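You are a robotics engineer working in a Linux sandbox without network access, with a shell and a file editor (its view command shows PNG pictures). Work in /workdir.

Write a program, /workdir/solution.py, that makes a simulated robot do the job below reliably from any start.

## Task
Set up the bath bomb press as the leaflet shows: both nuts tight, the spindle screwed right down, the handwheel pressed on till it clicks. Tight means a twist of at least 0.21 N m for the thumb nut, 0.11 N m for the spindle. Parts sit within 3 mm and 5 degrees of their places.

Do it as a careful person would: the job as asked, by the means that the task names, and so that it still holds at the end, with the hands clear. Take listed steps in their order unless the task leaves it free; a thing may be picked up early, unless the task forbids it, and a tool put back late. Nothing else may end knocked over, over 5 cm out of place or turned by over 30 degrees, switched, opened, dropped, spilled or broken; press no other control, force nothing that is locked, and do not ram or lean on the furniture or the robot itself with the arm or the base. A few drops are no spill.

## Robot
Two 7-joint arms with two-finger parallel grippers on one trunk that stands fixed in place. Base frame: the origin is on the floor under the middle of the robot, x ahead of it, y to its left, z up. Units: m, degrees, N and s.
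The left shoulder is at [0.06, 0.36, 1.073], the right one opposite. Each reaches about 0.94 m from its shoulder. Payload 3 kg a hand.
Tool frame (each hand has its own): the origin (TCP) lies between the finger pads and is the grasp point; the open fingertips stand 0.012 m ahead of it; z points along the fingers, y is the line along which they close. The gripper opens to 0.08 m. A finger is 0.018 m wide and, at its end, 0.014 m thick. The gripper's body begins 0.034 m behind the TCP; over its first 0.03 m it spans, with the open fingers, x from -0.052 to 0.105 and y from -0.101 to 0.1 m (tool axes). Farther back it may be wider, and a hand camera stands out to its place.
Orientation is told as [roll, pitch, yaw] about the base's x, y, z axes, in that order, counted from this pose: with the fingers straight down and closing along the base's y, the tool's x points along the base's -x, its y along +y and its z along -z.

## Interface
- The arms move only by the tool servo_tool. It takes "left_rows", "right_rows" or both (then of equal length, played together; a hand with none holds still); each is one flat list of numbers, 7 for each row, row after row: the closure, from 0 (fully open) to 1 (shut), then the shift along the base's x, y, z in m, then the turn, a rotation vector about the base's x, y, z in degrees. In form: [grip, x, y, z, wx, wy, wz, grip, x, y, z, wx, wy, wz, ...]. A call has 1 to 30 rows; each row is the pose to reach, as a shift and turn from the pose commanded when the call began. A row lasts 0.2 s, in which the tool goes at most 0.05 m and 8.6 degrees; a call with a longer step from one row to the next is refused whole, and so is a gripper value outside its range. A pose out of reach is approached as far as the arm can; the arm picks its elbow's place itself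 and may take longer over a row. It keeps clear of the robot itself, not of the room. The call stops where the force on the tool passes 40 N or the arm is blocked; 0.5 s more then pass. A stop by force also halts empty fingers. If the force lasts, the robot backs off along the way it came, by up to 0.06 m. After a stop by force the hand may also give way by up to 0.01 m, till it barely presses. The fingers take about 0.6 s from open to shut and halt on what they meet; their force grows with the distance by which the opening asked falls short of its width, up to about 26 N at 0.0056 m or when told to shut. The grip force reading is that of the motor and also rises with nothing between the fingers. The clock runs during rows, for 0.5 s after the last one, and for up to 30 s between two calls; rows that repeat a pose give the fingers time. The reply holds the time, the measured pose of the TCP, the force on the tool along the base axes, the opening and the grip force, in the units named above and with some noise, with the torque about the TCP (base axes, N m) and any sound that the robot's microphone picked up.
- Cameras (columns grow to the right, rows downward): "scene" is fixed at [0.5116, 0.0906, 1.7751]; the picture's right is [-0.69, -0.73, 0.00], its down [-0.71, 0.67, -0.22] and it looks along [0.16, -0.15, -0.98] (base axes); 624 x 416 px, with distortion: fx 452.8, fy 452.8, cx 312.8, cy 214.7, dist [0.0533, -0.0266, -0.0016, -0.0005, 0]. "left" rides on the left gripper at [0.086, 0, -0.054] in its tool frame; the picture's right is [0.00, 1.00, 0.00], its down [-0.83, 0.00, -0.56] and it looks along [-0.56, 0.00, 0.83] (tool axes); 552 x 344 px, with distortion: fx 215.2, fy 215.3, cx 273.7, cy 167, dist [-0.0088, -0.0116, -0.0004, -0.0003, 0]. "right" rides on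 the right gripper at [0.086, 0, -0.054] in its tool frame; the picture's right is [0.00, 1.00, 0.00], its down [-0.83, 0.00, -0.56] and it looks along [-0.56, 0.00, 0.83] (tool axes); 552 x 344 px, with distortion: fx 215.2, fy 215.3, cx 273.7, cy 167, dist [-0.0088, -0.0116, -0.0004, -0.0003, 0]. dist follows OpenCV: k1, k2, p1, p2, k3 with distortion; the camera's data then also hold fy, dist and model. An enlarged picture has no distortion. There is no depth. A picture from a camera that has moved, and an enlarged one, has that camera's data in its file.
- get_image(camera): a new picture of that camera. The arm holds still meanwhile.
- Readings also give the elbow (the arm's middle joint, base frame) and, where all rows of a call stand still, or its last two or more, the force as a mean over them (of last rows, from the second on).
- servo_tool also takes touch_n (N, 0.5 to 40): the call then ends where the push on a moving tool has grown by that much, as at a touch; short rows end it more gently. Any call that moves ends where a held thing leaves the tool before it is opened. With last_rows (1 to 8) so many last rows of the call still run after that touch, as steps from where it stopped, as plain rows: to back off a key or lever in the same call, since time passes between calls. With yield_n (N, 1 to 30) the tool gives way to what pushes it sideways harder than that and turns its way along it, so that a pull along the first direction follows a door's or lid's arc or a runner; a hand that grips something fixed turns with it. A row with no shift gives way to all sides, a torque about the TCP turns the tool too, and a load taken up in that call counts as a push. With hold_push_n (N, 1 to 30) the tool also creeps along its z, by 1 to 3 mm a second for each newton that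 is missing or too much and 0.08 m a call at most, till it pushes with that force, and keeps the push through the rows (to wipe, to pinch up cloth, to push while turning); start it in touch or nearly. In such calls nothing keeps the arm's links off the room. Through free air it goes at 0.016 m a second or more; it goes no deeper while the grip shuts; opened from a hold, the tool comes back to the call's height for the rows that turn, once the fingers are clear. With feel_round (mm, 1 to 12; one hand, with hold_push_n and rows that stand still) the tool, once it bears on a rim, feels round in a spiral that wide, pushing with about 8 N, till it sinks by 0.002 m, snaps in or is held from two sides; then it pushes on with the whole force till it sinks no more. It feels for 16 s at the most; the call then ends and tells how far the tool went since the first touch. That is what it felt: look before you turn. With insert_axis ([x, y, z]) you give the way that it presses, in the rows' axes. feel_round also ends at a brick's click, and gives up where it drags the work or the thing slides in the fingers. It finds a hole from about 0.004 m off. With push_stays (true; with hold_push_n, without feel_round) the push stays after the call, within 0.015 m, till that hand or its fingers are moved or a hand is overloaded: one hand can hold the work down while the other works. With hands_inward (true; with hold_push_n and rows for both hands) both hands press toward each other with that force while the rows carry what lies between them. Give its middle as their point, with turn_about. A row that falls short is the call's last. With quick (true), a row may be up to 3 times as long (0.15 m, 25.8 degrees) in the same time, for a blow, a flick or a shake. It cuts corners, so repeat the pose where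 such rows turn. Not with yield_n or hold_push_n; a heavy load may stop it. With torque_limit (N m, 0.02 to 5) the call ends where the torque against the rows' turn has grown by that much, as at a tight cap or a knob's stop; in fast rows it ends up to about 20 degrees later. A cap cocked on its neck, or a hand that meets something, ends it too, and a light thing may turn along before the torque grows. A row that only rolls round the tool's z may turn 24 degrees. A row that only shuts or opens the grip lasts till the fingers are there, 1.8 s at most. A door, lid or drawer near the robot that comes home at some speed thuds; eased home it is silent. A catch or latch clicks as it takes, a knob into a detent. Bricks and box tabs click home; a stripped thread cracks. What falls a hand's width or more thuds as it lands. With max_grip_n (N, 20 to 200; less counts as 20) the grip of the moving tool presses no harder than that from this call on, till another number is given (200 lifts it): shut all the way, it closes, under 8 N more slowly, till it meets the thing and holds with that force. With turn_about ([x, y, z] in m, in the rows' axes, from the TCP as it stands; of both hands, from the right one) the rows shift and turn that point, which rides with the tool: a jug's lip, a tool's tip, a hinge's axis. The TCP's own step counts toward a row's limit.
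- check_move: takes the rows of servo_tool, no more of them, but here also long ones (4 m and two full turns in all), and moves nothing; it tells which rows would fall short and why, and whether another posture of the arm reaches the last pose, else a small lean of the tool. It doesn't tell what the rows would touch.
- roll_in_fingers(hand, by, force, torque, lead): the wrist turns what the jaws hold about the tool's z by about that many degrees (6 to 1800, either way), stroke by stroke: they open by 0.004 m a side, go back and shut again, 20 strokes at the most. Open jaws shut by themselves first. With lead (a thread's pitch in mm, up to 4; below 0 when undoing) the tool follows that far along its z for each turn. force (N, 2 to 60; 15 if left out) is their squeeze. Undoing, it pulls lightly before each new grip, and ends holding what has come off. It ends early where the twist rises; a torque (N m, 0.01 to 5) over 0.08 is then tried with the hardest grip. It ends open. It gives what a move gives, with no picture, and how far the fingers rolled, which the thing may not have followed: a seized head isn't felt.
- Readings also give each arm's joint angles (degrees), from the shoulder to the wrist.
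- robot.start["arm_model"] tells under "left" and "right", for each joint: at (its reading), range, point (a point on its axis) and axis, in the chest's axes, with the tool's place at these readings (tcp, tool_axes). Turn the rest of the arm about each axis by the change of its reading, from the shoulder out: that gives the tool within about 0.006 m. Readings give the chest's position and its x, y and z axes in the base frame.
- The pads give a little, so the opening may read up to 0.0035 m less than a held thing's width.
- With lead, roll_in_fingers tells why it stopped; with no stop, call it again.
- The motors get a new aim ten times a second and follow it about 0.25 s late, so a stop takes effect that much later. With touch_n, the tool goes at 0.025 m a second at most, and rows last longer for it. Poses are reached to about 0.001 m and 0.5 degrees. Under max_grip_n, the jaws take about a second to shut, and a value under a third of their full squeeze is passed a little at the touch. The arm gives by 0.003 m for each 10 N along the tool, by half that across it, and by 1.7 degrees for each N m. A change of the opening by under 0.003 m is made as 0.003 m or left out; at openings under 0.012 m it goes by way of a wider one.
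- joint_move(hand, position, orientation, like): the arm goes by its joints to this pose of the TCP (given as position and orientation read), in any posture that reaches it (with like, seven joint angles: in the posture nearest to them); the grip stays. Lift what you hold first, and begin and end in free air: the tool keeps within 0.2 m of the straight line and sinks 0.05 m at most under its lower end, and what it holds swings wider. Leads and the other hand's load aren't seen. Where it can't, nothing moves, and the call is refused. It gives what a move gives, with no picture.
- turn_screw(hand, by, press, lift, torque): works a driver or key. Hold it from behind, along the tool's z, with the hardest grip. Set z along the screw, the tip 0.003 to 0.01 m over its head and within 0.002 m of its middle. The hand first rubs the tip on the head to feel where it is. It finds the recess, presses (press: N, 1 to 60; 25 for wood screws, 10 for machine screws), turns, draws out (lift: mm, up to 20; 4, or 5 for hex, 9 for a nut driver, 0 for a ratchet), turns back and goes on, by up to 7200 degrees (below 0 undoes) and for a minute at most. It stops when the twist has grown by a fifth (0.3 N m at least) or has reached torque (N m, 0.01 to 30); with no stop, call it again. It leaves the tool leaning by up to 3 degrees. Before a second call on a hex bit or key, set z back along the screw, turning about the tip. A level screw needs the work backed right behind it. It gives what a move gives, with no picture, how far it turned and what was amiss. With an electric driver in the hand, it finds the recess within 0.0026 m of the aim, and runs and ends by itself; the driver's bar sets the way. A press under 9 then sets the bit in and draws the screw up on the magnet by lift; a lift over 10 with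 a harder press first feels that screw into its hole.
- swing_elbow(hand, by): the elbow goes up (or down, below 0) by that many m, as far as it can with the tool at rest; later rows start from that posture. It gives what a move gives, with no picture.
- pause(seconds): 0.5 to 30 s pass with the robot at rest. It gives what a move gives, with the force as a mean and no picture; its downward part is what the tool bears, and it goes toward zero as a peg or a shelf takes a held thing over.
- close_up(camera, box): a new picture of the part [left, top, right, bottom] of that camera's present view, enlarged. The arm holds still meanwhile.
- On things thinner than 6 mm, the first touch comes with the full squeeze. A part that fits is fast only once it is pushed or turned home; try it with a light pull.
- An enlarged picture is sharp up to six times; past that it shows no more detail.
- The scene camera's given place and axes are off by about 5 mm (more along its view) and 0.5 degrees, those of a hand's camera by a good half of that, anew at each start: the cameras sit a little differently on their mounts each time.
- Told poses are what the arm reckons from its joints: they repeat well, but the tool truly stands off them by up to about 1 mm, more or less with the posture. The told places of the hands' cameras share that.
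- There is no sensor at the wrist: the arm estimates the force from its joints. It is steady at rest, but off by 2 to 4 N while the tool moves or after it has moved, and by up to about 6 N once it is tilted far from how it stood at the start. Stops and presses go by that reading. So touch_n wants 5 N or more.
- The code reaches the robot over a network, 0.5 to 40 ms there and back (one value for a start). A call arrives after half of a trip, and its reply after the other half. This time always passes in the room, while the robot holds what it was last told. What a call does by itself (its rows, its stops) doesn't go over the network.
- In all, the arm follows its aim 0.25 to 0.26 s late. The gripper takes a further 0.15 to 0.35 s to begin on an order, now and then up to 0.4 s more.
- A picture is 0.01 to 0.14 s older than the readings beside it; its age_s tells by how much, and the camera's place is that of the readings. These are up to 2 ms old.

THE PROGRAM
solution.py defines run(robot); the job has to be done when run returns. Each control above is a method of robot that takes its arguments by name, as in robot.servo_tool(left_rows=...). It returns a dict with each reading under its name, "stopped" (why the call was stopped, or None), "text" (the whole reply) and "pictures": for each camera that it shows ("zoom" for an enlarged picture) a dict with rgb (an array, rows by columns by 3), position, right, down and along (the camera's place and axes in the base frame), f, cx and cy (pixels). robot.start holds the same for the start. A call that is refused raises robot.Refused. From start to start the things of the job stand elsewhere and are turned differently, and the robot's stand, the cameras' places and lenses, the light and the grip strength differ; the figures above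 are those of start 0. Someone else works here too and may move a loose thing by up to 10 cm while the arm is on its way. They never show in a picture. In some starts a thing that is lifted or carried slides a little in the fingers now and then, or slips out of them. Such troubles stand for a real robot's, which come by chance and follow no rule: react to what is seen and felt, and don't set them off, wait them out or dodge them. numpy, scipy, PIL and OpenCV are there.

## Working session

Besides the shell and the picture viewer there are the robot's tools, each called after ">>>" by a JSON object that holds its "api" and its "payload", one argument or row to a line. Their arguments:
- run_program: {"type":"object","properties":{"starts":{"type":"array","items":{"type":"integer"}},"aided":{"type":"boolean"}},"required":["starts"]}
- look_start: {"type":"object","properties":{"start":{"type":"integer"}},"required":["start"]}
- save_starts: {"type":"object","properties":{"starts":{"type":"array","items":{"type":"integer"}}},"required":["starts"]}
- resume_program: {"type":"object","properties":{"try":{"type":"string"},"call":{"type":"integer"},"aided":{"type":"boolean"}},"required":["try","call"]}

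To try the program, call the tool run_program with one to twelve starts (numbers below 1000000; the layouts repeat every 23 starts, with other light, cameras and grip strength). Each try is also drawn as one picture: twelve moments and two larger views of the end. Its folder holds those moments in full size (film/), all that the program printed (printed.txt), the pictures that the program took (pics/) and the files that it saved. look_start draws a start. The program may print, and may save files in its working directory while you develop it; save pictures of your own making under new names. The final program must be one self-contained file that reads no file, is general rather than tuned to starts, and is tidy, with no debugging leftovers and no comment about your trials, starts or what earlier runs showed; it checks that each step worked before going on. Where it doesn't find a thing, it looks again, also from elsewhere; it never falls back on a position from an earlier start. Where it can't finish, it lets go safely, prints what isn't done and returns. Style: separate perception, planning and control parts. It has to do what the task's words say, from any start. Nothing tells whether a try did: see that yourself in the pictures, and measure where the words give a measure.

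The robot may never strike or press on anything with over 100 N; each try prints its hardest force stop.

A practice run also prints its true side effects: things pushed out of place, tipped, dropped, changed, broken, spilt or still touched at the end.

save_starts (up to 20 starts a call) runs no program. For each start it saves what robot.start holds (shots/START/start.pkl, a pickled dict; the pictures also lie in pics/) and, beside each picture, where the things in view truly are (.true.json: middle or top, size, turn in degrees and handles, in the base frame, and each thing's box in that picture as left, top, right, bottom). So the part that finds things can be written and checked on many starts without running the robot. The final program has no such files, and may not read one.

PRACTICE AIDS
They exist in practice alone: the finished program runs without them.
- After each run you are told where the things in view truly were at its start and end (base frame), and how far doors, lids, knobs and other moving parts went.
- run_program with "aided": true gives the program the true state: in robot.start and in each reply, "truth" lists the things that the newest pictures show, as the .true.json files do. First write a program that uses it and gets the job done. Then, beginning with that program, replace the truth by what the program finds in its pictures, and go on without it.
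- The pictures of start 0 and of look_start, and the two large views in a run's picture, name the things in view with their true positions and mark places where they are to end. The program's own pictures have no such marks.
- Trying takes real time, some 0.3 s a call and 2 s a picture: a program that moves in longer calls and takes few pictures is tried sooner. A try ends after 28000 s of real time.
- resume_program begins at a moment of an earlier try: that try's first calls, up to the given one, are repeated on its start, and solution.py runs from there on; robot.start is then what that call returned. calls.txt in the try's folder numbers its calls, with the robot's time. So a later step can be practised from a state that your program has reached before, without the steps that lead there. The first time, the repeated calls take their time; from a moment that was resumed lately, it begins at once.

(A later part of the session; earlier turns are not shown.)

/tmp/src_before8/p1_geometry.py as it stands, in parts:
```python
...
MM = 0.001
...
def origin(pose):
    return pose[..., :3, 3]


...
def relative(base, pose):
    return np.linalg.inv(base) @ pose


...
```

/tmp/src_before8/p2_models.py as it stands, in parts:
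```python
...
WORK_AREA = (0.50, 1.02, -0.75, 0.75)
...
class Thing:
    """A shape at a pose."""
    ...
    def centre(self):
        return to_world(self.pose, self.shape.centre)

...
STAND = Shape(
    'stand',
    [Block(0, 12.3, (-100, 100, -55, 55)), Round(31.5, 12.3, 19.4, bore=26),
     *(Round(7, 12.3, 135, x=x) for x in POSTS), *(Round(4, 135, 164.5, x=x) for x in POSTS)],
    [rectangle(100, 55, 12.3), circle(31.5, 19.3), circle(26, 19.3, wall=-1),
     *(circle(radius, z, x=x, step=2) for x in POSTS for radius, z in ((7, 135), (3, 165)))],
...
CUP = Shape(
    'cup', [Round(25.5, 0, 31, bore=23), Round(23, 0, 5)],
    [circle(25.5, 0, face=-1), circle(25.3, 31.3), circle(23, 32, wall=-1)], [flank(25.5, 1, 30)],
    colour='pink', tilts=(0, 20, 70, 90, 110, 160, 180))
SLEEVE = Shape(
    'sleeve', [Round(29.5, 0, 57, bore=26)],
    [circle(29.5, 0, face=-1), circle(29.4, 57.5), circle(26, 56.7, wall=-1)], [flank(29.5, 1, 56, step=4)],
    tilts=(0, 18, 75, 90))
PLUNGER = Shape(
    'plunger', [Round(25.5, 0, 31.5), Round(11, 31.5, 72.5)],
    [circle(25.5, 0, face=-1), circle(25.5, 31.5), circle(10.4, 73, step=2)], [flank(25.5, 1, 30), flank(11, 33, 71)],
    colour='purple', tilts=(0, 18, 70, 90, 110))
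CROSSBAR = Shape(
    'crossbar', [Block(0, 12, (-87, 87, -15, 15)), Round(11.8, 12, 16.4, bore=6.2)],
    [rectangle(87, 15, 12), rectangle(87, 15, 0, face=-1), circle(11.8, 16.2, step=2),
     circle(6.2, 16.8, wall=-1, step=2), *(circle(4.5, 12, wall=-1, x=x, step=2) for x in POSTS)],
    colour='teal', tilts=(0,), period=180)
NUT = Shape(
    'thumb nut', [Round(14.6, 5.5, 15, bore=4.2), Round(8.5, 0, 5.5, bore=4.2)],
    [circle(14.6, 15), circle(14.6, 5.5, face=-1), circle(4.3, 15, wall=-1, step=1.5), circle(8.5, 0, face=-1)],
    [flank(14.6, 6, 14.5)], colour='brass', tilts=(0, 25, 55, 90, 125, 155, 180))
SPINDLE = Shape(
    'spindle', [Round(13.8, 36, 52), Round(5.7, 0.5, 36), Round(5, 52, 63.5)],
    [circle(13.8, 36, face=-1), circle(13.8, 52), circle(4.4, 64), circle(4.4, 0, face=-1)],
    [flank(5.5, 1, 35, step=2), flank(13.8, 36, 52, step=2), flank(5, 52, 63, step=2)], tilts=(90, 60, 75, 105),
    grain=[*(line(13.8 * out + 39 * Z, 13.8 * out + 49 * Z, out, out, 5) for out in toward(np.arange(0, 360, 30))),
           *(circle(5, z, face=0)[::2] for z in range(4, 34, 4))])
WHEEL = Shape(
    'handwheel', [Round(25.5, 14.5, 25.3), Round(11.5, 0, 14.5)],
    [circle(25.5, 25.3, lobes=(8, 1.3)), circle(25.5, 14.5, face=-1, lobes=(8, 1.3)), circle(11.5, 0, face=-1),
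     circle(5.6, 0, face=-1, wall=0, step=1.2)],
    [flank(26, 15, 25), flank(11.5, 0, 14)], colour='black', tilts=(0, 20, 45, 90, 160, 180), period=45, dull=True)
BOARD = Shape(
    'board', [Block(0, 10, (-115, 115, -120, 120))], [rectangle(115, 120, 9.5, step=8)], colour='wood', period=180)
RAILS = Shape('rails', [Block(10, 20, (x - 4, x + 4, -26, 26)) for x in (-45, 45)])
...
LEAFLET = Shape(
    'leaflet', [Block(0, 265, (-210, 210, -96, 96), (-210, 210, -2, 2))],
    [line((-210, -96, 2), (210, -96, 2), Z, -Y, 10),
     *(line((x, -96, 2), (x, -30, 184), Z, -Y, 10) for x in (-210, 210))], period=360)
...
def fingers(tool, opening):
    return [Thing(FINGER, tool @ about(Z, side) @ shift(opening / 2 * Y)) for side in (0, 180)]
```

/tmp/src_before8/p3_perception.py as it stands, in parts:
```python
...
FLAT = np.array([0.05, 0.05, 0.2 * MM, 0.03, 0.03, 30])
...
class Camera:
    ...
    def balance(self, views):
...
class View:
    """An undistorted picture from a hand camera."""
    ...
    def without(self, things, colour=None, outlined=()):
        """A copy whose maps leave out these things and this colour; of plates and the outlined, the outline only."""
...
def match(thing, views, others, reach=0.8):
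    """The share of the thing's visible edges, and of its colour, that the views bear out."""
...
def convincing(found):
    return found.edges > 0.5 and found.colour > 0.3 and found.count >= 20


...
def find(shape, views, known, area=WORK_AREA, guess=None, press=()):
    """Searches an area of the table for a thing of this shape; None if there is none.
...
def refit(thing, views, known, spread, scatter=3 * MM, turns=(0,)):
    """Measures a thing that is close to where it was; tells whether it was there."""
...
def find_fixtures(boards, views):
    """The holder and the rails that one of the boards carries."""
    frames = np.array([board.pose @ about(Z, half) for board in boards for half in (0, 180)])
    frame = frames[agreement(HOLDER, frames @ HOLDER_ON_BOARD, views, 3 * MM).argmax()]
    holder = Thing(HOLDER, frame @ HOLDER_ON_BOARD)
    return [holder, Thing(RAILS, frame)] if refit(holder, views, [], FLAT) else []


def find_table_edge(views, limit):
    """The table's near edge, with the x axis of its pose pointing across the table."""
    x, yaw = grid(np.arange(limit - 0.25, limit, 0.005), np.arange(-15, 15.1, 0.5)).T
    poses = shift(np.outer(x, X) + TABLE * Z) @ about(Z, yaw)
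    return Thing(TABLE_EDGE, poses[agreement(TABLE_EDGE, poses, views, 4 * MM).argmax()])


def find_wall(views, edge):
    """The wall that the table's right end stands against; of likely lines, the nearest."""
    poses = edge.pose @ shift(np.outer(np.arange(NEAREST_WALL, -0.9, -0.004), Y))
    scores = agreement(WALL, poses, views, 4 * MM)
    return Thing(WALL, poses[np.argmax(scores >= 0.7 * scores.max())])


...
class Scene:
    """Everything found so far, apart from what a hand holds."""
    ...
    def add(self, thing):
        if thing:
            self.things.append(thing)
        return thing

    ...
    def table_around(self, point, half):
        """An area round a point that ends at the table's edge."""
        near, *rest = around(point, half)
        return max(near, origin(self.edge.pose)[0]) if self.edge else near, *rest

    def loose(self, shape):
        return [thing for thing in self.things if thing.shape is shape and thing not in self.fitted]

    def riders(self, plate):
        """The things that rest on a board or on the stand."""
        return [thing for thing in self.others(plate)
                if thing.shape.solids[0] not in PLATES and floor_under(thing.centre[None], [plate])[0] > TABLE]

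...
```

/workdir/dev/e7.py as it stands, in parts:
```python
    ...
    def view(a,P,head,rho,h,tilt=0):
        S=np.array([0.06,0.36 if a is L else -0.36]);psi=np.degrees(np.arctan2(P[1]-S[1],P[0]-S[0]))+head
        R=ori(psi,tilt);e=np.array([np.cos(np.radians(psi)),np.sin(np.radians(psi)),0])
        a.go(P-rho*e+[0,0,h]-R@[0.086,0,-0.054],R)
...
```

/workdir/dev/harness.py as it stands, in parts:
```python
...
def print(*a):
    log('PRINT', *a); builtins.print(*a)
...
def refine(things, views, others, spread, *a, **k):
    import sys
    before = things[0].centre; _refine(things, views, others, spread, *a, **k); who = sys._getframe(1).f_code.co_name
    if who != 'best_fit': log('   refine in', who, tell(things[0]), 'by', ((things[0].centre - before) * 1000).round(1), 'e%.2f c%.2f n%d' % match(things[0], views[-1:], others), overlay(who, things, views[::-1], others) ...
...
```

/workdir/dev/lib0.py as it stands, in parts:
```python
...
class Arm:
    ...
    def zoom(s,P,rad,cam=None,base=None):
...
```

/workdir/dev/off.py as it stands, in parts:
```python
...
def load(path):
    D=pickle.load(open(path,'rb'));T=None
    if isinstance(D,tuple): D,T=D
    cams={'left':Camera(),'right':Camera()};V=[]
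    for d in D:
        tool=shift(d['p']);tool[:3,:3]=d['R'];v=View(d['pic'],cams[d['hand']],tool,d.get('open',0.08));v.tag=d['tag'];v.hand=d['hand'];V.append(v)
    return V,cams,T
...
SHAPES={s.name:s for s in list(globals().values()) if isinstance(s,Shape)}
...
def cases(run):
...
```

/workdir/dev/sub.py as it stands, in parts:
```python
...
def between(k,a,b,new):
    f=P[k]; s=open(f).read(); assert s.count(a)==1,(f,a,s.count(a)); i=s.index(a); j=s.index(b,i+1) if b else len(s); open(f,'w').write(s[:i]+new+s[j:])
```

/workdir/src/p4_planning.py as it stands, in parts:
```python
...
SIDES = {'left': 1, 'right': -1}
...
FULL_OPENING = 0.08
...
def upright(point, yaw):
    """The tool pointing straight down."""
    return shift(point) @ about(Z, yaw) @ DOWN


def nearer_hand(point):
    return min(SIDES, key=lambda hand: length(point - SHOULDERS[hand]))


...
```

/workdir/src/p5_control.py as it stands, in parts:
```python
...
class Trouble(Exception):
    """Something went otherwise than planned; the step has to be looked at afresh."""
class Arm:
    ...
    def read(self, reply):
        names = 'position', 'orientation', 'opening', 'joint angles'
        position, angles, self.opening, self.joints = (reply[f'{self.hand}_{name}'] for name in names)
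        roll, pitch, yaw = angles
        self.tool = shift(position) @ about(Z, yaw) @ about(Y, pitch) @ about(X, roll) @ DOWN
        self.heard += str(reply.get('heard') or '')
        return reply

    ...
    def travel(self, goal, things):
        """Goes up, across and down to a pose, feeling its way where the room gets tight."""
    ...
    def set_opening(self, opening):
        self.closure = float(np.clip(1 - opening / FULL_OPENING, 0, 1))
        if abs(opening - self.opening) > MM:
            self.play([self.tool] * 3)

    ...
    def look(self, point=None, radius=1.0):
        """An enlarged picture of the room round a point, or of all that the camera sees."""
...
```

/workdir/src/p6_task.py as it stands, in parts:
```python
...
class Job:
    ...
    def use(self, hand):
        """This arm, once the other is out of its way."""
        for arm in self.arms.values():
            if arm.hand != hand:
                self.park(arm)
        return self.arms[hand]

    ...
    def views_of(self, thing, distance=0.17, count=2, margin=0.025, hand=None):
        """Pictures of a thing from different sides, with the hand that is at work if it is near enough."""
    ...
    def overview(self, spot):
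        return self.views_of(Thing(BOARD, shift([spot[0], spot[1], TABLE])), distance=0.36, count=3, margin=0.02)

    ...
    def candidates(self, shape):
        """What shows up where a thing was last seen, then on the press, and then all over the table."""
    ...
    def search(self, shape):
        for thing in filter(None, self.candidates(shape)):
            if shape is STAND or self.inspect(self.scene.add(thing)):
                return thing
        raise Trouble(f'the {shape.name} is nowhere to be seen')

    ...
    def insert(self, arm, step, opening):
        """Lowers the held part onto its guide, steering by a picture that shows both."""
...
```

```bash
cd /workdir && grep -n "WORK_AREA" src/*.py && python - <<'E'
import sys; sys.path.insert(0,'dev')
from sub import *
between(6,"    def survey(self):","    def candidates(self, shape):",'''    def scan(self, hand):
        """Wide pictures of the table from this hand, which also set its camera's colour balance."""
        arm, side, views = self.use(hand), SIDES[hand], []
        arm.set_opening(FULL_OPENING)
        for x, y, yaw in ((0.53, 0.25, 0), (0.64, 0.35, -12), (0.66, 0.10, 0)):
            arm.travel(upright(np.array([x, side * y, 1.12]), side * yaw), [])
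            views.append(arm.look())
        arm.camera.balance(views)
        return views

    def survey(self):
        """Finds the stand, the boards and the parts, and calibrates both cameras on them."""
        scene = self.scene = Scene()
        cameras = [arm.camera for arm in self.arms.values()]
        scans = [self.scan(hand) for hand in SIDES]
        views = sum(scans, [])
        for shape, area in ((STAND, WORK_AREA), (BOARD, WORK_AREA), (BOARD, WORK_AREA), (LEAFLET, BACK_AREA)):
            scene.add(next(filter(None, (find(shape, some, scene.things, area) for some in (views, *scans))), None))
            refine(scene.things, views, [], FLAT, (6, 4, 3, 2, 1.5), cameras=cameras)
        boards, stands = scene.loose(BOARD), scene.loose(STAND)
        stand = scene.stand = stands[0] if stands else scene.add(self.search(STAND))
        bare = [view.without(scene.things) for view in views]
        scene.edge = find_table_edge(bare, min(thing.centre[0] for thing in (stand, *boards)) - 0.1)
        wall = scene.add(find_wall(bare, scene.edge))
        for arm in self.arms.values():
            arm.wall = origin(wall.pose)[1]
        close, overviews = [], {}
        for hand in reversed(SIDES):
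            close += self.views_of(stand, distance=0.2, count=4, margin=0, hand=hand)
            for board in boards:
                if nearer_hand(board.centre) == hand:
                    overviews[board] = self.overview(board.centre)
        refine([stand], close, scene.things, FLAT, (6, 4, 3, 2, 1.5, 1, 0.7, 0.7), cameras=cameras)
        if not convincing(match(stand, close, scene.things)):
            raise Trouble('the stand has been moved')
        for board in boards:
            refit(board, overviews[board], scene.things, FLAT, 8 * MM, (0, 90))
        scene.things += find_fixtures(boards, sum(overviews.values(), [])) if boards else []
        boards.sort(key=lambda board: any(rider.shape is RAILS for rider in scene.riders(board)))
        for shape in (CUP, PLUNGER, CROSSBAR, NUT, NUT, WHEEL, SLEEVE, SPINDLE):
            for board in boards if shape in (CUP, SLEEVE, PLUNGER) else reversed(boards):
                if scene.add(find(shape, overviews[board], scene.things, scene.table_around(board.centre, 0.24))):
                    break

''')
E
grep -n "def candidates" -B3 -A2 src/p6*.py; cat dev/sub.py; grep -h "refine in survey" runs/04[3-7]*/log.txt | sed -E 's/.* (e[0-9.]+ c[0-9.]+ n[0-9]+).*/\1/' | tr '\n' ';'; cat dev/harness.py
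```

```text
src/p2_models.py:6:WORK_AREA = (0.50, 1.02, -0.75, 0.75)
src/p3_perception.py:443:def find(shape, views, known, area=WORK_AREA, guess=None, press=()):
106-                if scene.add(find(shape, overviews[board], scene.things, scene.table_around(board.centre, 0.24))):
107-                    break
108-
109:    def candidates(self, shape):
110-        """What shows up where a thing was last seen, then on the press, and then all over the table."""
111-        scene = self.scene
P={k:__import__('glob').glob('/workdir/src/p%d_*.py'%k)[0] for k in range(1,7)}; P['h']='/workdir/dev/harness.py'
def sub(k,a,b):
    f=P[k]; s=open(f).read(); assert s.count(a)==1,(f,a,s.count(a)); open(f,'w').write(s.replace(a,b))
def between(k,a,b,new):
    f=P[k]; s=open(f).read(); assert s.count(a)==1,(f,a,s.count(a)); i=s.index(a); j=s.index(b,i+1) if b else len(s); open(f,'w').write(s[:i]+new+s[j:])
e0.75 c0.81 n467;e0.70 c0.77 n464;e0.76 c0.75 n474;e0.67 c0.88 n433;e0.79 c0.80 n469;e0.79 c0.89 n366;e0.62 c0.78 n465;e0.64 c0.70 n451;e0.77 c0.76 n412;e0.81 c0.89 n369;e0.79 c0.83 n372;e0.75 c0.83 n470;e0.39 c0.54 n370;e0.63 c0.78 n424;e0.69 c0.73 n463;e0.72 c0.82 n469;e0.70 c0.84 n469;e0.57 c0.69 n471;e0.73 c0.76 n469;

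# ---- development harness ----
import time, pickle, traceback, builtins
np.set_printoptions(precision=4, suppress=True, linewidth=250)
_log = open('log.txt', 'w'); _T = {'t': 0, 'truth': [], 'r0': time.time(), 'calls': 0, 'job': None, 'n': 0}
def log(*a):
    builtins.print('%5.0f/%4.0f #%d' % (_T['t'], time.time() - _T['r0'], _T['calls']), *a, file=_log); _log.flush()
def print(*a):
    log('PRINT', *a); builtins.print(*a)
class Spy:
    def __init__(s, r): s.r = r; s.start = r.start; s.Refused = r.Refused
    def __getattr__(s, n):
        def call(**k):
            _T['calls'] += 1
            try: r = getattr(s.r, n)(**k)
            except s.Refused as e: log('  REFUSED', n, e); raise
            _T['t'] = r.get('time', _T['t'])
            if r.get('pictures') and 'truth' in r: _T['truth'] = r['truth']
            if 'right_elbow' in r and r['right_elbow'][1] < _T.get('ey', -0.385): _T['ey'] = r['right_elbow'][1] - .002; log('  ELBOW', r['right_elbow'], r['right_position'], r['right_joint angles'])
            if n == 'joint_move' and abs(r[k['hand'] + '_joint angles'][2]) > 15: log('  JM', k['like'], r[k['hand'] + '_joint angles'])
            extra = [l for l in r['text'].split('\n') if l and not l.startswith(('hardest', 'left', 'right', 'chest', 'time', 'stops so far', 'taken'))] if n != 'close_up' else []
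            if extra and not (len(extra) == 1 and 'touch' in extra[0] and 'touch_n' in k and VERBOSE < 2): log('     .', n, {a: b for a, b in k.items() if 'rows' not in a}, ' | '.join(extra).replace('the commanded pose', 'cp').replace('the force on the tool', 'force')[:200])
            return r
        return call
_NAMES = {'thumb nut': 'nut'}
def true_of(th):
    c = [t for t in _T['truth'] if t['name'].split()[-1] == _NAMES.get(th.shape.name, th.shape.name)]
    return min(c, key=lambda t: length(np.array(t['centre']) - th.centre)) if c else None
def tell(th):
    if th is None: return 'None'
    t = true_of(th); s = '%s %s t%.0f' % (th.shape.name, th.centre, angle_between(axis_of(th.pose), Z))
    return s + (' ERR %s t%.0f' % (((th.centre - t['centre']) * 1000).round(1), t['tilt']) if t else '')
def wrap(owner, name, after):
    f = getattr(owner, name) if owner else globals()[name]
    def g(*a, **k):
        r = f(*a, **k); after(r, *a, **k); return r
    setattr(owner, name, g) if owner else globals().__setitem__(name, g)
_bf = [None]
_merit = merit
def merit(thing, found, views):
    v = _merit(thing, found, views); _bf.append((v, found)); return v
def lastfit():
    f = max(_bf[1:], key=lambda x: x[0])[1] if len(_bf) > 1 else None; del _bf[1:]
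    return 'e%.2f c%.2f n%d' % f if f else ''
def overlay(tag, things, views, others):
    ims = []
    for v in views[:3]:
        im = v.rgb.copy()
        for t in things:
            s = t and v.sight(t, [o for o in (*others, *things) if o is not t and o], 0.8 * MM)
            if s:
                for u, w in zip(v.project(s.points)[0], s.strengths): cv2.circle(im, tuple((np.clip(u, -999, 999) * 16).round().astype(int).tolist()), 14, (0, 255, 0) if w > .5 else (255, 0, 0), -1, cv2.LINE_AA, 4)
        ims.append(cv2.resize(im, (552, 344)))
    _T['n'] += 1
    if ims: cv2.imwrite('o%03d_%s.jpg' % (_T['n'], tag.replace(' ', '')), np.hstack(ims)[..., ::-1])
    return 'o%d' % _T['n']
wrap(None, 'find', lambda r, shape, views, known, *a, **k: log('   find', shape.name if r is None else '', tell(r), lastfit(), overlay('find' + shape.name, [r], views, known)))
wrap(None, 'refit', lambda r, th, views, known, *a: log('   refit', r, tell(th), lastfit(), overlay('refit' + th.shape.name, [th], views, known)))
_cases = []
def _meta(v): return dict(told=v.told, focal=v.focal, middle=v.middle, tool=v.tool, opening=2 * length(origin(v.hands[0].pose) - origin(v.tool)), mount=v.camera.mount.copy(), grey=v.camera.grey.copy())
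def record(name):
    f = globals()[name]
    def g(first, views, known, *a, **k):
        c = dict(kind=name, shape=getattr(first, 'shape', first).name, pose=getattr(first, 'pose', None), views=[_meta(v) for v in (views if isinstance(views, list) else [views])], known=[(t.shape.name, t.pose) for t in known if t is not first], args=[x for x in a if not isinstance(x, list)], truth=_T['truth'], call=_T['calls'])
        r = f(first, views, known, *a, **k); c['o'] = _T['n']; _cases.append(c); pickle.dump(_cases, open('cases.pkl', 'wb')); return r
    globals()[name] = g
def _g(r, held, views, known):
    th = None if r is None else Thing(held.shape, views[0].tool @ r)
    log('   gauge', tell(th), lastfit(), r is not None and 'slid %s %s' % (((to_world(r, held.shape.centre) - held.centre) * 1000).round(1), swing(axis_of(held.pose), axis_of(r)).round(1)), overlay('gauge' + held.shape.name, [th], views, known))
wrap(None, 'gauge', _g)
for _n in ('find', 'refit', 'gauge'): record(_n)
_refine = refine
def refine(things, views, others, spread, *a, **k):
    import sys
    before = things[0].centre; _refine(things, views, others, spread, *a, **k); who = sys._getframe(1).f_code.co_name
    if who != 'best_fit': log('   refine in', who, tell(things[0]), 'by', ((things[0].centre - before) * 1000).round(1), 'e%.2f c%.2f n%d' % match(things[0], views[-1:], others), overlay(who, things, views[::-1], others), [(c.mount * [1e3, 1e3, 1e3, 1, 1, 1]).round(2) for c in k.get('cameras', ())] or '')
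wrap(None, 'plan_move', lambda m, part, *a: log('  plan', part.shape.name, m and '%s cost %.1f lean %.0f w%.0f/%.0f final %s' % (m.hand, m.cost, angle_between(axis_of(m.pick), -Z), m.width * 1e3, m.opening * 1e3, m.final)))
wrap(None, 'side_view', lambda r, *a: r is None and log('   NO side view'))
wrap(None, 'find_wall', lambda r, *a: log('   wall', origin(r.pose)))
wrap(None, 'stand_slide', lambda r, *a: log('  stand_slide', r))
wrap(None, 'find_table_edge', lambda r, *a: log('   edge', origin(r.pose), heading(axis_of(r.pose, 0))))
def _st(a): return 'p %s lean %.1f open %.4f' % (origin(a.tool), angle_between(axis_of(a.tool), -Z), a.opening) + (' bottom %.1f' % ((origin(a.part.pose)[2] - TABLE) * 1000) if a.held else '')
wrap(Arm, 'creep', lambda r, a, g, **k: (r or a.held) and log('    creep touched', r, _st(a), 'short', ((origin(g) - origin(a.tool)) * 1000).round(1)))
wrap(Job, 'find_stand', lambda r, j: log('  find_stand fitted', len(j.scene.fitted)))
wrap(Arm, 'take', lambda r, a, *b: log('    take', _st(a)))
wrap(Arm, 'push_down', lambda r, a, *b, **k: log('    push', _st(a)))
wrap(Arm, 'screw', lambda r, a, *b: log('    screw', r, _st(a), a.joints))
wrap(Job, 'sits', lambda r, j, part, step, *a: log('  sits', r, np.array(misfit(part, j.goal(step, step.seat))) * [1e3, 1e3, 1]))
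def _save(j, tag):
    st = dict(things=[(t.shape.name, t.pose, t in j.scene.fitted) for t in j.scene.things], edge=j.scene.edge.pose, home=j.board_home, calls=_T['calls'],
              cams={h: (a.camera.mount, a.camera.grey, a.closure) for h, a in j.arms.items()}, start={k: v for k, v in j.robot.start.items() if k != 'truth'})
    pickle.dump(st, open('state_%s.pkl' % tag, 'wb')); log('DONE', tag)
wrap(Job, 'carry_out', lambda r, j, step: _save(j, str(STEPS.index(step) + 1)))
wrap(Job, 'survey', lambda r, j: _save(j, 's'))
wrap(Job, 'bring_stand_near', lambda r, j: _save(j, '0'))
def run(robot):
    spy = Spy(robot)
    try:
        if RESUME:
            st = pickle.load(open(RESUME, 'rb')); spy.start = st['start']; j = Job(spy); _T['calls'] = st['calls'] - 1
            r = spy.pause(seconds=0.5); shapes = {s.name: s for s in list(globals().values()) if isinstance(s, Shape)}
            for h, a in j.arms.items(): a.read(r); a.camera.mount, a.camera.grey, a.closure = st['cams'][h]
            for n, p, f in st['things']:
                t = j.scene.add(Thing(shapes[n], p))
                if f: j.scene.fitted.append(t)
            j.scene.stand = j.scene.loose(STAND)[0]; j.scene.edge = Thing(TABLE_EDGE, st['edge']); j.board_home = st.get('home') if st.get('slide') is None else np.array([0.8022, -0.3939, 0.745])
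            for a in j.arms.values(): a.wall = origin(j.scene.loose(WALL)[0].pose)[1]
            j.survey = lambda: None
            if not RESUME.endswith('_s.pkl'): j.bring_stand_near = lambda: None
        else: j = Job(spy)
        globals().update(j=j, robot=robot); exec(EXTRA, globals())
        j.run()
    except BaseException:
        log(traceback.format_exc())
```

```bash
cd /workdir && grep "refine in survey" runs/04[3-7]*/log.txt | grep -E "e0.39|e0.57|e0.62" | cut -c1-330; sed -i 's/^WORK_AREA = (0.50, 1.02, -0.75, 0.75)/WORK_AREA, BACK_AREA = (0.50, 1.02, -0.75, 0.75), (0.90, 1.25, -0.45, 0.45)/' src/p2_models.py; head -12 src/p2_models.py
```

```text
runs/045_start27/log.txt:   94/  82 #63    refine in survey stand [ 0.7836 -0.022   0.8219] t0 ERR [-0.4 -1.  -0.1] t0 by [-4.5  4.8 -0.1] e0.62 c0.78 n465 o25 [array([-2.09, -2.91,  0.1 ,  0.2 ,  0.3 , -0.12]), array([ 3.65, -0.33, -2.13,  0.04,  0.37, -0.11])]
runs/046_start32/log.txt:   88/  81 #62    refine in survey stand [0.7184 0.0003 0.8227] t0 ERR [-0.6  1.3  0.7] t0 by [-3.3 -0.2  0.1] e0.39 c0.54 n370 o25 [array([-0.28, -0.85, -1.85, -0.12, -0.3 ,  0.19]), array([-0.7 , -3.85, -2.48,  0.09, -0.39,  0.68])]
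runs/047_start47/log.txt:   93/  67 #72    refine in survey stand [0.7409 0.1527 0.8219] t0 ERR [ 0.9  0.7 -0.1] t0 by [-2.7  1.   0. ] e0.57 c0.69 n471 o24 [array([ 1.54,  0.73,  0.45,  0.29, -0.28, -0.08]), array([-0.58,  0.76, -7.64,  0.03, -0.04, -0.16])]
# ======================================================================================
# Models: solids and edges of the parts, in millimetres from the middle of their base
# ======================================================================================

TABLE = 0.74
WORK_AREA, BACK_AREA = (0.50, 1.02, -0.75, 0.75), (0.90, 1.25, -0.45, 0.45)
NEAREST_WALL = -0.5


def circle(radius, z, face=1, wall=1, x=0, lobes=(0, 0), step=2.5):
    """An edge as points, tangents and the normals of the two faces that meet there."""
    angle = spaced(0, 360, min(30, np.degrees(step / radius)))
```

View /workdir/runs/046_start32/o025_survey.jpg

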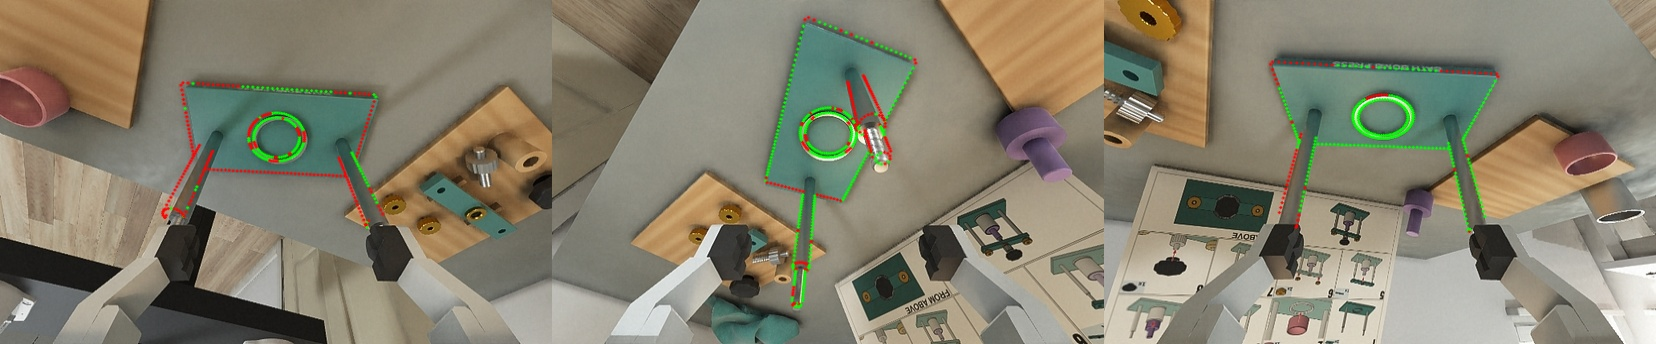

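```bash
cd /workdir && grep -v "in grown" runs/046_start32/log.txt | grep -E "stand|cup|sleeve" | cut -c1-200 | head -30; ls runs/046_start32/pics | head -60 | tr '\n' ' '; cat runs/046_start32/pics/$(ls runs/046_start32/pics | grep zoom.json | head -1)
```

```text
   24/  23 #25    find  stand [0.7217 0.0005 0.8226] t0 ERR [2.7 1.5 0.6] t0 e0.74 c0.80 n2778 o6
   88/  81 #62    refine in survey stand [0.7184 0.0003 0.8227] t0 ERR [-0.6  1.3  0.7] t0 by [-3.3 -0.2  0.1] e0.39 c0.54 n370 o25 [array([-0.28, -0.85, -1.85, -0.12, -0.3 ,  0.19]), array([-0.7 , -3
   88/  84 #62    find  cup [0.6441 0.2411 0.7681] t1 ERR [1.1 1.1 2.1] t0 e0.76 c0.88 n527 o57
   88/ 102 #62    find  sleeve [0.6901 0.4239 0.7705] t0 ERR [ 2.1 -2.1  1.5] t0 e0.74 c1.00 n606 o93
   88/ 106 #62   stand_slide [0. 0. 0.]
  108/ 120 #66    find  cup [0.6434 0.24   0.7695] t2 ERR [0.4 0.  3.5] t0 e0.69 c0.88 n348 o111
  108/ 122 #66   plan cup left cost 0.3 lean 2 w51/61 final True
  114/ 126 #69    refine in pick cup [0.6435 0.2402 0.7693] t1 ERR [0.5 0.2 3.3] t0 by [ 0.1  0.1 -0.3] e0.66 c0.82 n172 o112 
  128/ 145 #75    refine in measure_grip stand [ 0.7212 -0.0015  0.8228] t0 ERR [ 2.2 -0.5  0.8] t0 by [ 2.8 -1.8  0.1] e0.81 c0.84 n136 o113 
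  128/ 145 #75    gauge cup [ 0.7224 -0.0002  0.7878] t1 ERR [ 2.4 -1.2 -0.2] t1 e0.77 c0.98 n161 slid [-3.7  0.8  2.8] [-0.4  1.4 -0. ] o118
  143/ 161 #86    refit True cup [ 0.7209 -0.0009  0.7731] t2 ERR [ 1.9 -0.9  3.1] t0 e0.67 c0.73 n325 o124
  152/ 169 #91    find  sleeve [0.6888 0.4247 0.7713] t1 ERR [ 0.8 -1.3  2.3] t0 e0.67 c1.00 n398 o131
  152/ 169 #91   plan sleeve left cost 0.0 lean 1 w59/69 final True
  156/ 172 #94    refine in pick sleeve [0.6889 0.425  0.771 ] t1 ERR [ 0.9 -1.   2. ] t0 by [ 0.   0.3 -0.3] e0.67 c1.00 n197 o132 
  173/ 196 #102    refine in measure_grip cup [ 0.7207 -0.0006  0.7731] t2 ERR [ 1.7 -0.6  3.1] t0 by [-0.2  0.3 -0. ] e0.76 c0.86 n88 o133 
  173/ 196 #102    gauge sleeve [ 0.7234 -0.0013  0.8273] t1 ERR [ 2.4 -1.3 -0.7] t1 e0.86 c1.00 n191 slid [-1.6  0.8  2.3] [ 1.1 -0.4 -0. ] o138
  188/ 215 #113    refit True sleeve [ 0.7188 -0.0004  0.79  ] t1 ERR [-0.2 -0.4  1. ] t0 e0.69 c1.00 n398 o144
  244/ 278 #135    refine in measure_grip sleeve [ 0.7177 -0.0006  0.79  ] t1 ERR [-1.3 -0.6  1. ] t0 by [-1.1 -0.1 -0. ] e0.27 c1.00 n25 o153 
  276/ 353 #150    refine in measure_grip sleeve [ 0.7178 -0.0028  0.79  ] t1 ERR [-2.2 -2.8  1. ] t0 by [-1.  -2.4 -0. ] e0.73 c1.00 n24 o159 
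  326/ 412 #176    refine in measure_grip stand [ 0.7185 -0.0001  0.8227] t0 ERR [-0.5  0.9  0.7] t0 by [ 0.1 -0.3 -0. ] e0.71 c0.57 n180 o179 
  375/ 476 #205    refine in measure_grip stand [0.7181 0.0013 0.8227] t0 ERR [-0.9  2.3  0.7] t0 by [-0.3  1.   0. ] e0.72 c1.00 n34 o199 
  384/ 488 #210    refine in steadied stand [0.7181 0.0013 0.8227] t0 ERR [-0.9  2.3  0.7] t0 by [-0. -0.  0.] e0.36 c0.27 n139 o200 [array([ 1.08, -2.58, -2.  ,  0.1 ,  0.03,  0.07])]
  675/ 939 #282    refine in measure_grip stand [0.7181 0.0011 0.8227] t0 ERR [0.1 1.1 0.7] t0 by [-0.3  0.8  0. ] e0.70 c1.00 n73 o232 
  681/ 947 #285    refine in steadied stand [0.7181 0.0011 0.8227] t0 ERR [0.1 1.1 0.7] t0 by [-0. -0. -0.] e0.21 c1.00 n80 o233 [array([-0.42,  0.07, -0.1 ,  0.03, -0.11, -0.04])]
  698/ 980 #298    refine in measure_grip stand [0.7186 0.0013 0.8227] t0 ERR [-0.4  1.3  0.7] t0 by [0.2 1.1 0. ] e0.74 c1.00 n88 o239 
  704/ 988 #301    refine in steadied stand [0.7186 0.0013 0.8227] t0 ERR [-0.4  1.3  0.7] t0 by [-0. -0.  0.] e0.22 c1.00 n80 o240 [array([-0.03, -0.33,  0.21,  0.16, -0.09,  0.  ])]
 1094/1625 #396    refine in steadied stand [0.7177 0.0003 0.8227] t0 ERR [-0.3  1.3  0.7] t0 by [-0.  0.  0.] e0.41 c1.00 n154 o289 [array([ 0.66,  0.06,  1.07, -0.02,  0.03, -0.21])]
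 1364/1997 #468    refine in steadied stand [0.7184 0.0003 0.8227] t0 ERR [0.4 1.3 0.7] t0 by [-0.  0. -0.] e0.40 c1.00 n108 o321 [array([-0.05,  0.  ,  0.01,  0.24,  0.01,  0.04])]
 1415/2080 #497    refit True stand [0.7178 0.0007 0.8228] t0 ERR [-0.2  1.7  0.8] t0 e0.74 c0.89 n466 o354
 1415/2080 #497   find_stand fitted 8
000_left.json 000_left.png 000_right.json 000_right.png 000_scene.json 000_scene.png 007_zoom.json 007_zoom.png 009_zoom.json 009_zoom.png 011_zoom.json 011_zoom.png 018_zoom.json 018_zoom.png 023_zoom.json 023_zoom.png 029_zoom.json 029_zoom.png 032_zoom.json 032_zoom.png 034_zoom.json 034_zoom.png 038_zoom.json 038_zoom.png 043_zoom.json 043_zoom.png 045_zoom.json 045_zoom.png 048_zoom.json 048_zoom.png 052_zoom.json 052_zoom.png 056_zoom.json 056_zoom.png 058_zoom.json 058_zoom.png 063_zoom.json 063_zoom.png 068_zoom.json 068_zoom.png 071_zoom.json 071_zoom.png 073_zoom.json 073_zoom.png 076_zoom.json 076_zoom.png 079_zoom.json 079_zoom.png 081_zoom.json 081_zoom.png 085_zoom.json 085_zoom.png 093_zoom.json 093_zoom.png 102_zoom.json 102_zoom.png 106_zoom.json 106_zoom.png 108_zoom.json 108_zoom.png {"position": [0.4444, 0.25, 1.1735], "right": [0.001, 1.0, -0.0028], "down": [0.8262, 0.0008, 0.5634], "along": [0.5634, -0.0029, -0.8261], "f": 185.2, "cx": 270.0, "cy": 165.4, "age_s": 0.103}
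```

```bash
cd /workdir && head -12 runs/046_start32/calls.txt | cut -c1-160; cat > /tmp/cal.py <<'E'
import sys; A=sys.argv[1:]
exec(open('/workdir/dev/off.py').read())
import re
def survey_views(run):
    d='/workdir/runs/'+run; C=cases(run); V=C[0]['V']()
    cams={'left':V[0].camera,'right':V[3].camera}
    for k,v in enumerate(V): v.camera=cams['left' if k<3 else 'right']
    mount=relative(V[0].tool,V[0].told)
    fs=sorted(glob.glob(d+'/pics/*zoom.json'))[6:20]; close=[]
    for k,f in enumerate(fs):
        if k%7<4:
            j=json.load(open(f)); hand='right' if k<7 else 'left'
            v=View(dict(j,rgb=np.array(Image.open(f[:-4]+'png').convert('RGB'))),cams[hand],np.eye(4),0.08)
            v.tool=v.told@np.linalg.inv(mount); v.hands=fingers(v.tool,0.08); close.append(v)
    st=pickle.load(open(d+'/state_s.pkl','rb'))
    things=[Thing(SHAPES[n],p) for n,p,f in st['things'] if n in('stand','board','leaflet')]
    T=[t for t in C[0]['truth'] if t['name'].split()[-1]=='stand'][0]
    return V,close,cams,things,T,st
def show(tag,stand,close,cams,T):
    print('   %-8s'%tag,((stand.centre-T['centre'])*1e3).round(1),' '.join('%.2f'%match(stand,[v],[]).edges for v in close),*[(c.mount*[1e3,1e3,1e3,1,1,1]).round(1) for c in cams.values()],flush=True)
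if __name__=='__main__':
  for run in A:
    V,close,cams,things,T,st=survey_views(run); stand=things[0]; print(run); cl=list(cams.values())
    for h in cams: cams[h].mount=st['cams'][h][0]
    show('old',stand,close,cams,T)
    for c in cl: c.mount=np.zeros(6)
    for n in range(1,len(things)+1): refine(things[:n],V,[],FLAT,(6,4,3,2,1.5),cameras=cl)
    show('wide',stand,close,cams,T)
    refine([stand],close,things,FLAT,(6,4,3,2,1.5,1,0.7,0.7),cameras=cl); show('new',stand,close,cams,T)
    t=time.time()
    for cam in cl:
        own=[v for v in close if v.camera is cam]; tries=[]; base=cam.mount
        for off in 4*MM*np.vstack([np.zeros(6),np.eye(6)[:3],-np.eye(6)[:3]]):
            cam.mount=base+off; th=Thing(STAND,stand.pose); refine([th],own,[],FLAT,(4,3,2,1.5,1,0.7),cameras=[cam]); tries.append((match(th,own,[]).edges,cam.mount))
        cam.mount=max(tries,key=lambda x:x[0])[1]; print('      ',np.round([x[0] for x in tries],2))
    refine([stand],close,things,FLAT,(2,1.5,1,0.7,0.7),cameras=cl); show('multi%.0fs'%(time.time()-t),stand,close,cams,T)
E
(python /tmp/cal.py 046_start32 047_start54 047_start47 047_start31 044_start11 046_start38 > /tmp/a.txt 2>&1 &  python /tmp/cal.py 045_start27 045_start28 045_start37 046_start30 046_start33 044_start1 > /tmp/b.txt 2>&1; wait); cat /tmp/a.txt /tmp/b.txt
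```

```text
1 1.2 s servo_tool
2 2.0 s joint_move
3 3.1 s servo_tool
4 3.9 s joint_move
5 5.8 s servo_tool
6 5.8 s close_up
7 7.5 s servo_tool
8 7.5 s close_up
9 9.9 s servo_tool
10 9.9 s close_up
11 13.1 s servo_tool
12 14.2 s servo_tool
046_start32
   old      [-0.6  1.3  0.7] 0.76 0.79 0.78 0.75 0.80 0.64 0.54 0.38 [-0.3 -0.8 -1.9 -0.1 -0.3  0.2] [-0.7 -3.8 -2.5  0.1 -0.4  0.7]
   wide     [0.5 0.  0.9] 0.49 0.69 0.64 0.51 0.45 0.45 0.73 0.37 [-0.8 -2.2 -3.6 -0.1  0.1  0. ] [-2.9 -2.3 -3.4  0.2 -0.1  0.4]
   new      [-0.7 -0.9  0.9] 0.69 0.76 0.72 0.31 0.75 0.64 0.73 0.71 [-1.9 -2.2 -2.2 -0.  -0.2 -0.1] [-3.1 -3.  -2.8  0.3 -0.1  0.2]
       [0.76 0.76 0.58 0.76 0.76 0.76 0.76]
       [0.77 0.77 0.77 0.77 0.69 0.77 0.77]
   multi1s  [-0.6 -1.3  1. ] 0.68 0.73 0.67 0.29 0.79 0.60 0.77 0.77 [-2.4 -2.4 -2.7 -0.1 -0.1 -0.1] [-2.8 -2.1 -2.8  0.4 -0.2  0.1]
047_start54
   old      [-0.1 -0.3  0. ] 0.74 0.75 0.76 0.80 0.79 0.79 0.78 0.73 [ 2.5 -2.9 -4.1  0.  -0.1  0.2] [-0.2  4.5 -0.4 -0.1  0.3 -0. ]
   wide     [-1.1 -2.4  0.1] 0.62 0.72 0.73 0.39 0.45 0.62 0.40 0.34 [ 1.4 -3.2 -6.6  0.1 -0.2 -0.1] [-2.2  3.3 -1.5 -0.2  0.4 -0.3]
   new      [-0.1 -0.3 -0.1] 0.74 0.76 0.76 0.80 0.80 0.79 0.78 0.73 [ 2.5 -3.  -4.   0.  -0.1  0.2] [-0.2  4.4 -0.4 -0.1  0.3 -0. ]
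       [0.78 0.78 0.78 0.78 0.78 0.78 0.78]
       [0.78 0.78 0.58 0.78 0.78 0.78 0.78]
   multi1s  [-0.1 -0.3 -0.2] 0.74 0.76 0.76 0.80 0.80 0.80 0.78 0.73 [ 2.5 -3.1 -3.9  0.  -0.1  0.2] [-0.2  4.2 -0.3 -0.1  0.3 -0. ]
047_start47
   old      [ 0.9  0.7 -0.1] 0.68 0.80 0.70 0.79 0.70 0.73 0.79 0.57 [ 1.5  0.7  0.4  0.3 -0.3 -0.1] [-0.6  0.8 -7.6  0.  -0.  -0.2]
   wide     [-1.3 -1.5  0.2] 0.71 0.55 0.40 0.45 0.39 0.66 0.38 0.24 [-0.6 -1.1 -3.2  0.1 -0.3 -0.1] [-4.3 -1.6 -9.3 -0.1  0.2 -0.2]
   new      [0.9 0.8 0.2] 0.67 0.80 0.69 0.80 0.71 0.74 0.79 0.58 [ 1.6  1.1  0.1  0.3 -0.3 -0.1] [-0.5  0.8 -7.8 -0.  -0.1 -0.2]
       [0.73 0.73 0.7  0.73 0.73 0.73 0.73]
       [0.76 0.75 0.61 0.75 0.75 0.75 0.76]
   multi1s  [0.9 0.8 0.2] 0.67 0.79 0.68 0.79 0.71 0.72 0.79 0.60 [ 1.8  1.5 -0.1  0.4 -0.3 -0.1] [-0.4  0.9 -7.9 -0.  -0.1 -0.2]
047_start31
   old      [ 0.  -0.   0.6] 0.60 0.77 0.77 0.76 0.80 0.77 0.77 0.70 [ 0.8 -2.1 -2.2 -0.1  0.3 -0.1] [-0.4  4.4 -1.3  0.3 -0.2 -0.5]
   wide     [-1.  -0.9  0.8] 0.62 0.74 0.71 0.60 0.64 0.66 0.50 0.33 [ 0.8 -1.9 -4.7  0.1  0.3 -0.3] [-1.5  2.9 -1.9  0.1 -0.1 -0.5]
   new      [ 0.  -0.   0.7] 0.59 0.77 0.77 0.76 0.80 0.78 0.77 0.71 [ 0.9 -2.  -2.3 -0.1  0.3 -0.1] [-0.4  4.4 -1.4  0.3 -0.2 -0.5]
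       [0.77 0.77 0.77 0.77 0.77 0.77 0.77]
       [0.75 0.75 0.55 0.75 0.75 0.75 0.75]
   multi1s  [ 0.  -0.   0.6] 0.60 0.77 0.77 0.76 0.79 0.78 0.78 0.71 [ 0.8 -2.1 -2.3 -0.1  0.4 -0.1] [-0.4  4.4 -1.3  0.2 -0.2 -0.5]
044_start11
   old      [ 0.6 -0.3  0.1] 0.76 0.76 0.80 0.78 0.77 0.73 0.68 0.70 [ 0.9 -1.1 -2.3 -0.2  0.2  0. ] [ 2.5  0.3 -3.1 -0.1  0.1 -0.1]
   wide     [-0.2 -2.6  0.3] 0.45 0.63 0.38 0.38 0.64 0.49 0.42 0.38 [ 0.5 -0.4 -4.  -0.1  0.1  0.1] [-0.8  0.6 -4.1 -0.1  0.1 -0.1]
   new      [ 0.6 -0.3  0.4] 0.76 0.77 0.80 0.78 0.77 0.73 0.68 0.70 [ 0.9 -0.9 -2.5 -0.2  0.2  0. ] [ 2.5  0.5 -3.3 -0.1  0.1 -0.1]
       [0.72 0.72 0.73 0.72 0.72 0.72 0.72]
       [0.78 0.78 0.78 0.78 0.78 0.78 0.78]
   multi1s  [ 0.6 -0.3  0.4] 0.76 0.77 0.80 0.78 0.77 0.73 0.69 0.70 [ 0.9 -0.9 -2.6 -0.2  0.2  0. ] [ 2.5  0.5 -3.4 -0.1  0.1 -0.1]
046_start38
   old      [-0.1  0.2  0.3] 0.78 0.68 0.72 0.69 0.74 0.78 0.74 0.69 [-0.6 -1.7  1.7 -0.3  0.2  0.1] [-0.4  1.2 -0.4  0.2  0.3  0.4]
   wide     [-2.3  0.6  0.6] 0.60 0.47 0.41 0.46 0.68 0.48 0.40 0.32 [ 0.4 -2.5 -1.  -0.2  0.3 -0.2] [-1.5 -0.4 -2.1  0.2  0.4  0.3]
   new      [-0.1  0.2  0.6] 0.78 0.68 0.72 0.69 0.75 0.78 0.74 0.69 [-0.5 -1.6  1.4 -0.3  0.1  0.1] [-0.4  1.4 -0.7  0.2  0.3  0.4]
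       [0.75 0.75 0.76 0.75 0.75 0.75 0.75]
       [0.74 0.74 0.73 0.74 0.74 0.74 0.74]
   multi1s  [-0.1  0.2  0.6] 0.78 0.68 0.72 0.70 0.75 0.78 0.74 0.69 [-0.5 -1.5  1.4 -0.3  0.1  0.1] [-0.4  1.4 -0.7  0.2  0.3  0.4]
045_start27
   old      [-0.4 -1.  -0.1] 0.75 0.73 0.77 0.76 0.64 0.65 0.73 0.62 [-2.1 -2.9  0.1  0.2  0.3 -0.1] [ 3.6 -0.3 -2.1  0.   0.4 -0.1]
   wide     [-1.  -2.5  0.1] 0.54 0.58 0.59 0.39 0.56 0.43 0.43 0.44 [-1.  -2.9 -2.1  0.2  0.1 -0. ] [ 1.9 -0.6 -4.8  0.1  0.3  0.1]
   new      [-0.4 -1.   0.1] 0.75 0.74 0.76 0.76 0.63 0.65 0.73 0.62 [-2.1 -2.8  0.   0.2  0.3 -0.1] [ 3.7 -0.3 -2.2  0.   0.4 -0.1]
       [0.67 0.67 0.5  0.67 0.67 0.67 0.67]
       [0.76 0.76 0.57 0.76 0.76 0.76 0.76]
   multi1s  [-0.4 -1.  -0. ] 0.75 0.74 0.76 0.76 0.64 0.65 0.73 0.62 [-2.1 -2.9  0.1  0.2  0.3 -0.1] [ 3.7 -0.3 -2.2  0.   0.4 -0.1]
045_start28
   old      [-0.1  0.5  0.1] 0.75 0.74 0.74 0.72 0.74 0.72 0.73 0.64 [ 5.5  2.  -1.4 -0.2  0.1  0.2] [-0.3 -0.1 -0.5 -0.  -0.2 -0.1]
   wide     [-2.8 -0.8  0.3] 0.56 0.71 0.51 0.33 0.34 0.61 0.42 0.38 [ 5.2  0.  -4.3 -0.1  0.1  0.1] [-3.6 -0.5 -3.1  0.2  0.1 -0.3]
   new      [-0.1  0.5  0.2] 0.76 0.74 0.73 0.71 0.75 0.72 0.73 0.64 [ 5.5  2.3 -1.4 -0.1  0.1  0.2] [-0.3  0.1 -0.6  0.  -0.2 -0.1]
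       [0.73 0.73 0.7  0.73 0.73 0.73 0.73]
       [0.76 0.76 0.56 0.76 0.76 0.76 0.76]
   multi1s  [-0.1  0.5  0.1] 0.76 0.74 0.73 0.72 0.75 0.72 0.73 0.64 [ 5.5  2.3 -1.3 -0.1  0.1  0.2] [-0.3  0.1 -0.6  0.  -0.2 -0.1]
045_start37
   old      [-0.2 -0.2  0.3] 0.71 0.73 0.64 0.73 0.80 0.78 0.72 0.81 [ 2.7 -0.9 -0.1  0.2 -0.1  0.2] [ 1.7 -0.1  2.4 -0.4  0.3 -0.3]
   wide     [-2.5 -2.4  0.5] 0.54 0.73 0.36 0.39 0.36 0.61 0.47 0.37 [ 1.9 -2.2 -1.8  0.2 -0.2  0.1] [-0.7 -0.7  0.2 -0.3  0.2 -0.2]
   new      [-0.2 -0.2  0.5] 0.71 0.73 0.65 0.73 0.80 0.79 0.73 0.81 [ 2.6 -0.8 -0.3  0.2 -0.1  0.2] [ 1.7  0.   2.2 -0.4  0.4 -0.3]
       [0.79 0.79 0.79 0.79 0.79 0.79 0.79]
       [0.73 0.73 0.73 0.73 0.73 0.73 0.73]
   multi1s  [-0.2 -0.2  0.6] 0.71 0.73 0.65 0.73 0.80 0.79 0.73 0.81 [ 2.6 -0.8 -0.3  0.2 -0.1  0.2] [ 1.7  0.   2.2 -0.4  0.4 -0.3]
046_start30
   old      [0.1 0.1 0.3] 0.67 0.58 0.63 0.72 0.67 0.78 0.78 0.75 [-2.3 -3.9 -1.7  0.2 -0.1 -0.1] [-1.7  0.8  2.6  0.1 -0.   0.1]
   wide     [-0.5  0.9  0.6] 0.66 0.70 0.57 0.63 0.66 0.76 0.65 0.48 [-1.1 -4.3 -3.3  0.2 -0.2 -0. ] [-1.8  1.1  3.2  0.2  0.1  0.2]
   new      [-0.3  0.1  0.6] 0.71 0.70 0.72 0.73 0.78 0.74 0.80 0.76 [-2.2 -4.2 -2.2  0.1 -0.2 -0. ] [-2.9  1.3  3.1  0.2  0.2  0.2]
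       [0.78 0.78 0.78 0.78 0.78 0.78 0.78]
       [0.72 0.72 0.72 0.72 0.72 0.72 0.72]
   multi1s  [-0.3  0.1  0.6] 0.71 0.70 0.72 0.73 0.78 0.74 0.80 0.76 [-2.2 -4.2 -2.2  0.1 -0.2 -0. ] [-2.9  1.3  3.1  0.2  0.2  0.2]
046_start33
   old      [0.4 1.4 0.4] 0.77 0.77 0.79 0.78 0.61 0.73 0.69 0.63 [ 1.1 -0.3 -5.3  0.2 -0.2  0.1] [-3.3 -1.7 -1.6 -0.  -0.1  0.2]
   wide     [1.4 2.1 0.5] 0.71 0.72 0.46 0.53 0.73 0.69 0.57 0.40 [ 1.4  0.  -4.7  0.   0.1 -0. ] [-3.  -0.5 -1.8  0.1  0.1 -0.1]
   new      [0.4 1.4 0.5] 0.77 0.77 0.79 0.77 0.62 0.73 0.69 0.63 [ 1.1 -0.3 -5.3  0.2 -0.2  0.1] [-3.3 -1.7 -1.7 -0.  -0.1  0.2]
       [0.71 0.71 0.53 0.71 0.71 0.71 0.71]
       [0.78 0.78 0.78 0.78 0.78 0.79 0.79]
   multi1s  [0.4 1.4 0.5] 0.77 0.77 0.79 0.78 0.61 0.73 0.69 0.63 [ 1.1 -0.3 -5.3  0.2 -0.2  0.1] [-3.3 -1.7 -1.7 -0.  -0.1  0.2]
044_start1
   old      [0.7 1.  0.5] 0.75 0.75 0.77 0.72 0.81 0.78 0.76 0.75 [ 2.  -0.5  1.8 -0.1  0.5 -0. ] [ 2.5  3.4  5.  -0.2 -0.  -0.2]
   wide     [-2.9 -1.4  0.7] 0.60 0.34 0.38 0.44 0.37 0.61 0.30 0.23 [ 0.5 -1.9 -1.4  0.1  0.3 -0.1] [-1.6  1.9  2.6 -0.1 -0.  -0.3]
   new      [0.7 1.  0.7] 0.75 0.75 0.77 0.72 0.81 0.78 0.75 0.75 [ 2.1 -0.4  1.6 -0.1  0.5 -0. ] [ 2.6  3.7  4.9 -0.2 -0.1 -0.2]
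       [0.78 0.78 0.78 0.78 0.78 0.78 0.78]
       [0.77 0.77 0.57 0.77 0.76 0.77 0.77]
   multi1s  [0.7 1.  0.7] 0.75 0.75 0.77 0.72 0.81 0.78 0.75 0.75 [ 2.  -0.4  1.6 -0.1  0.5 -0. ] [ 2.6  3.6  4.9 -0.2 -0.1 -0.2]
```

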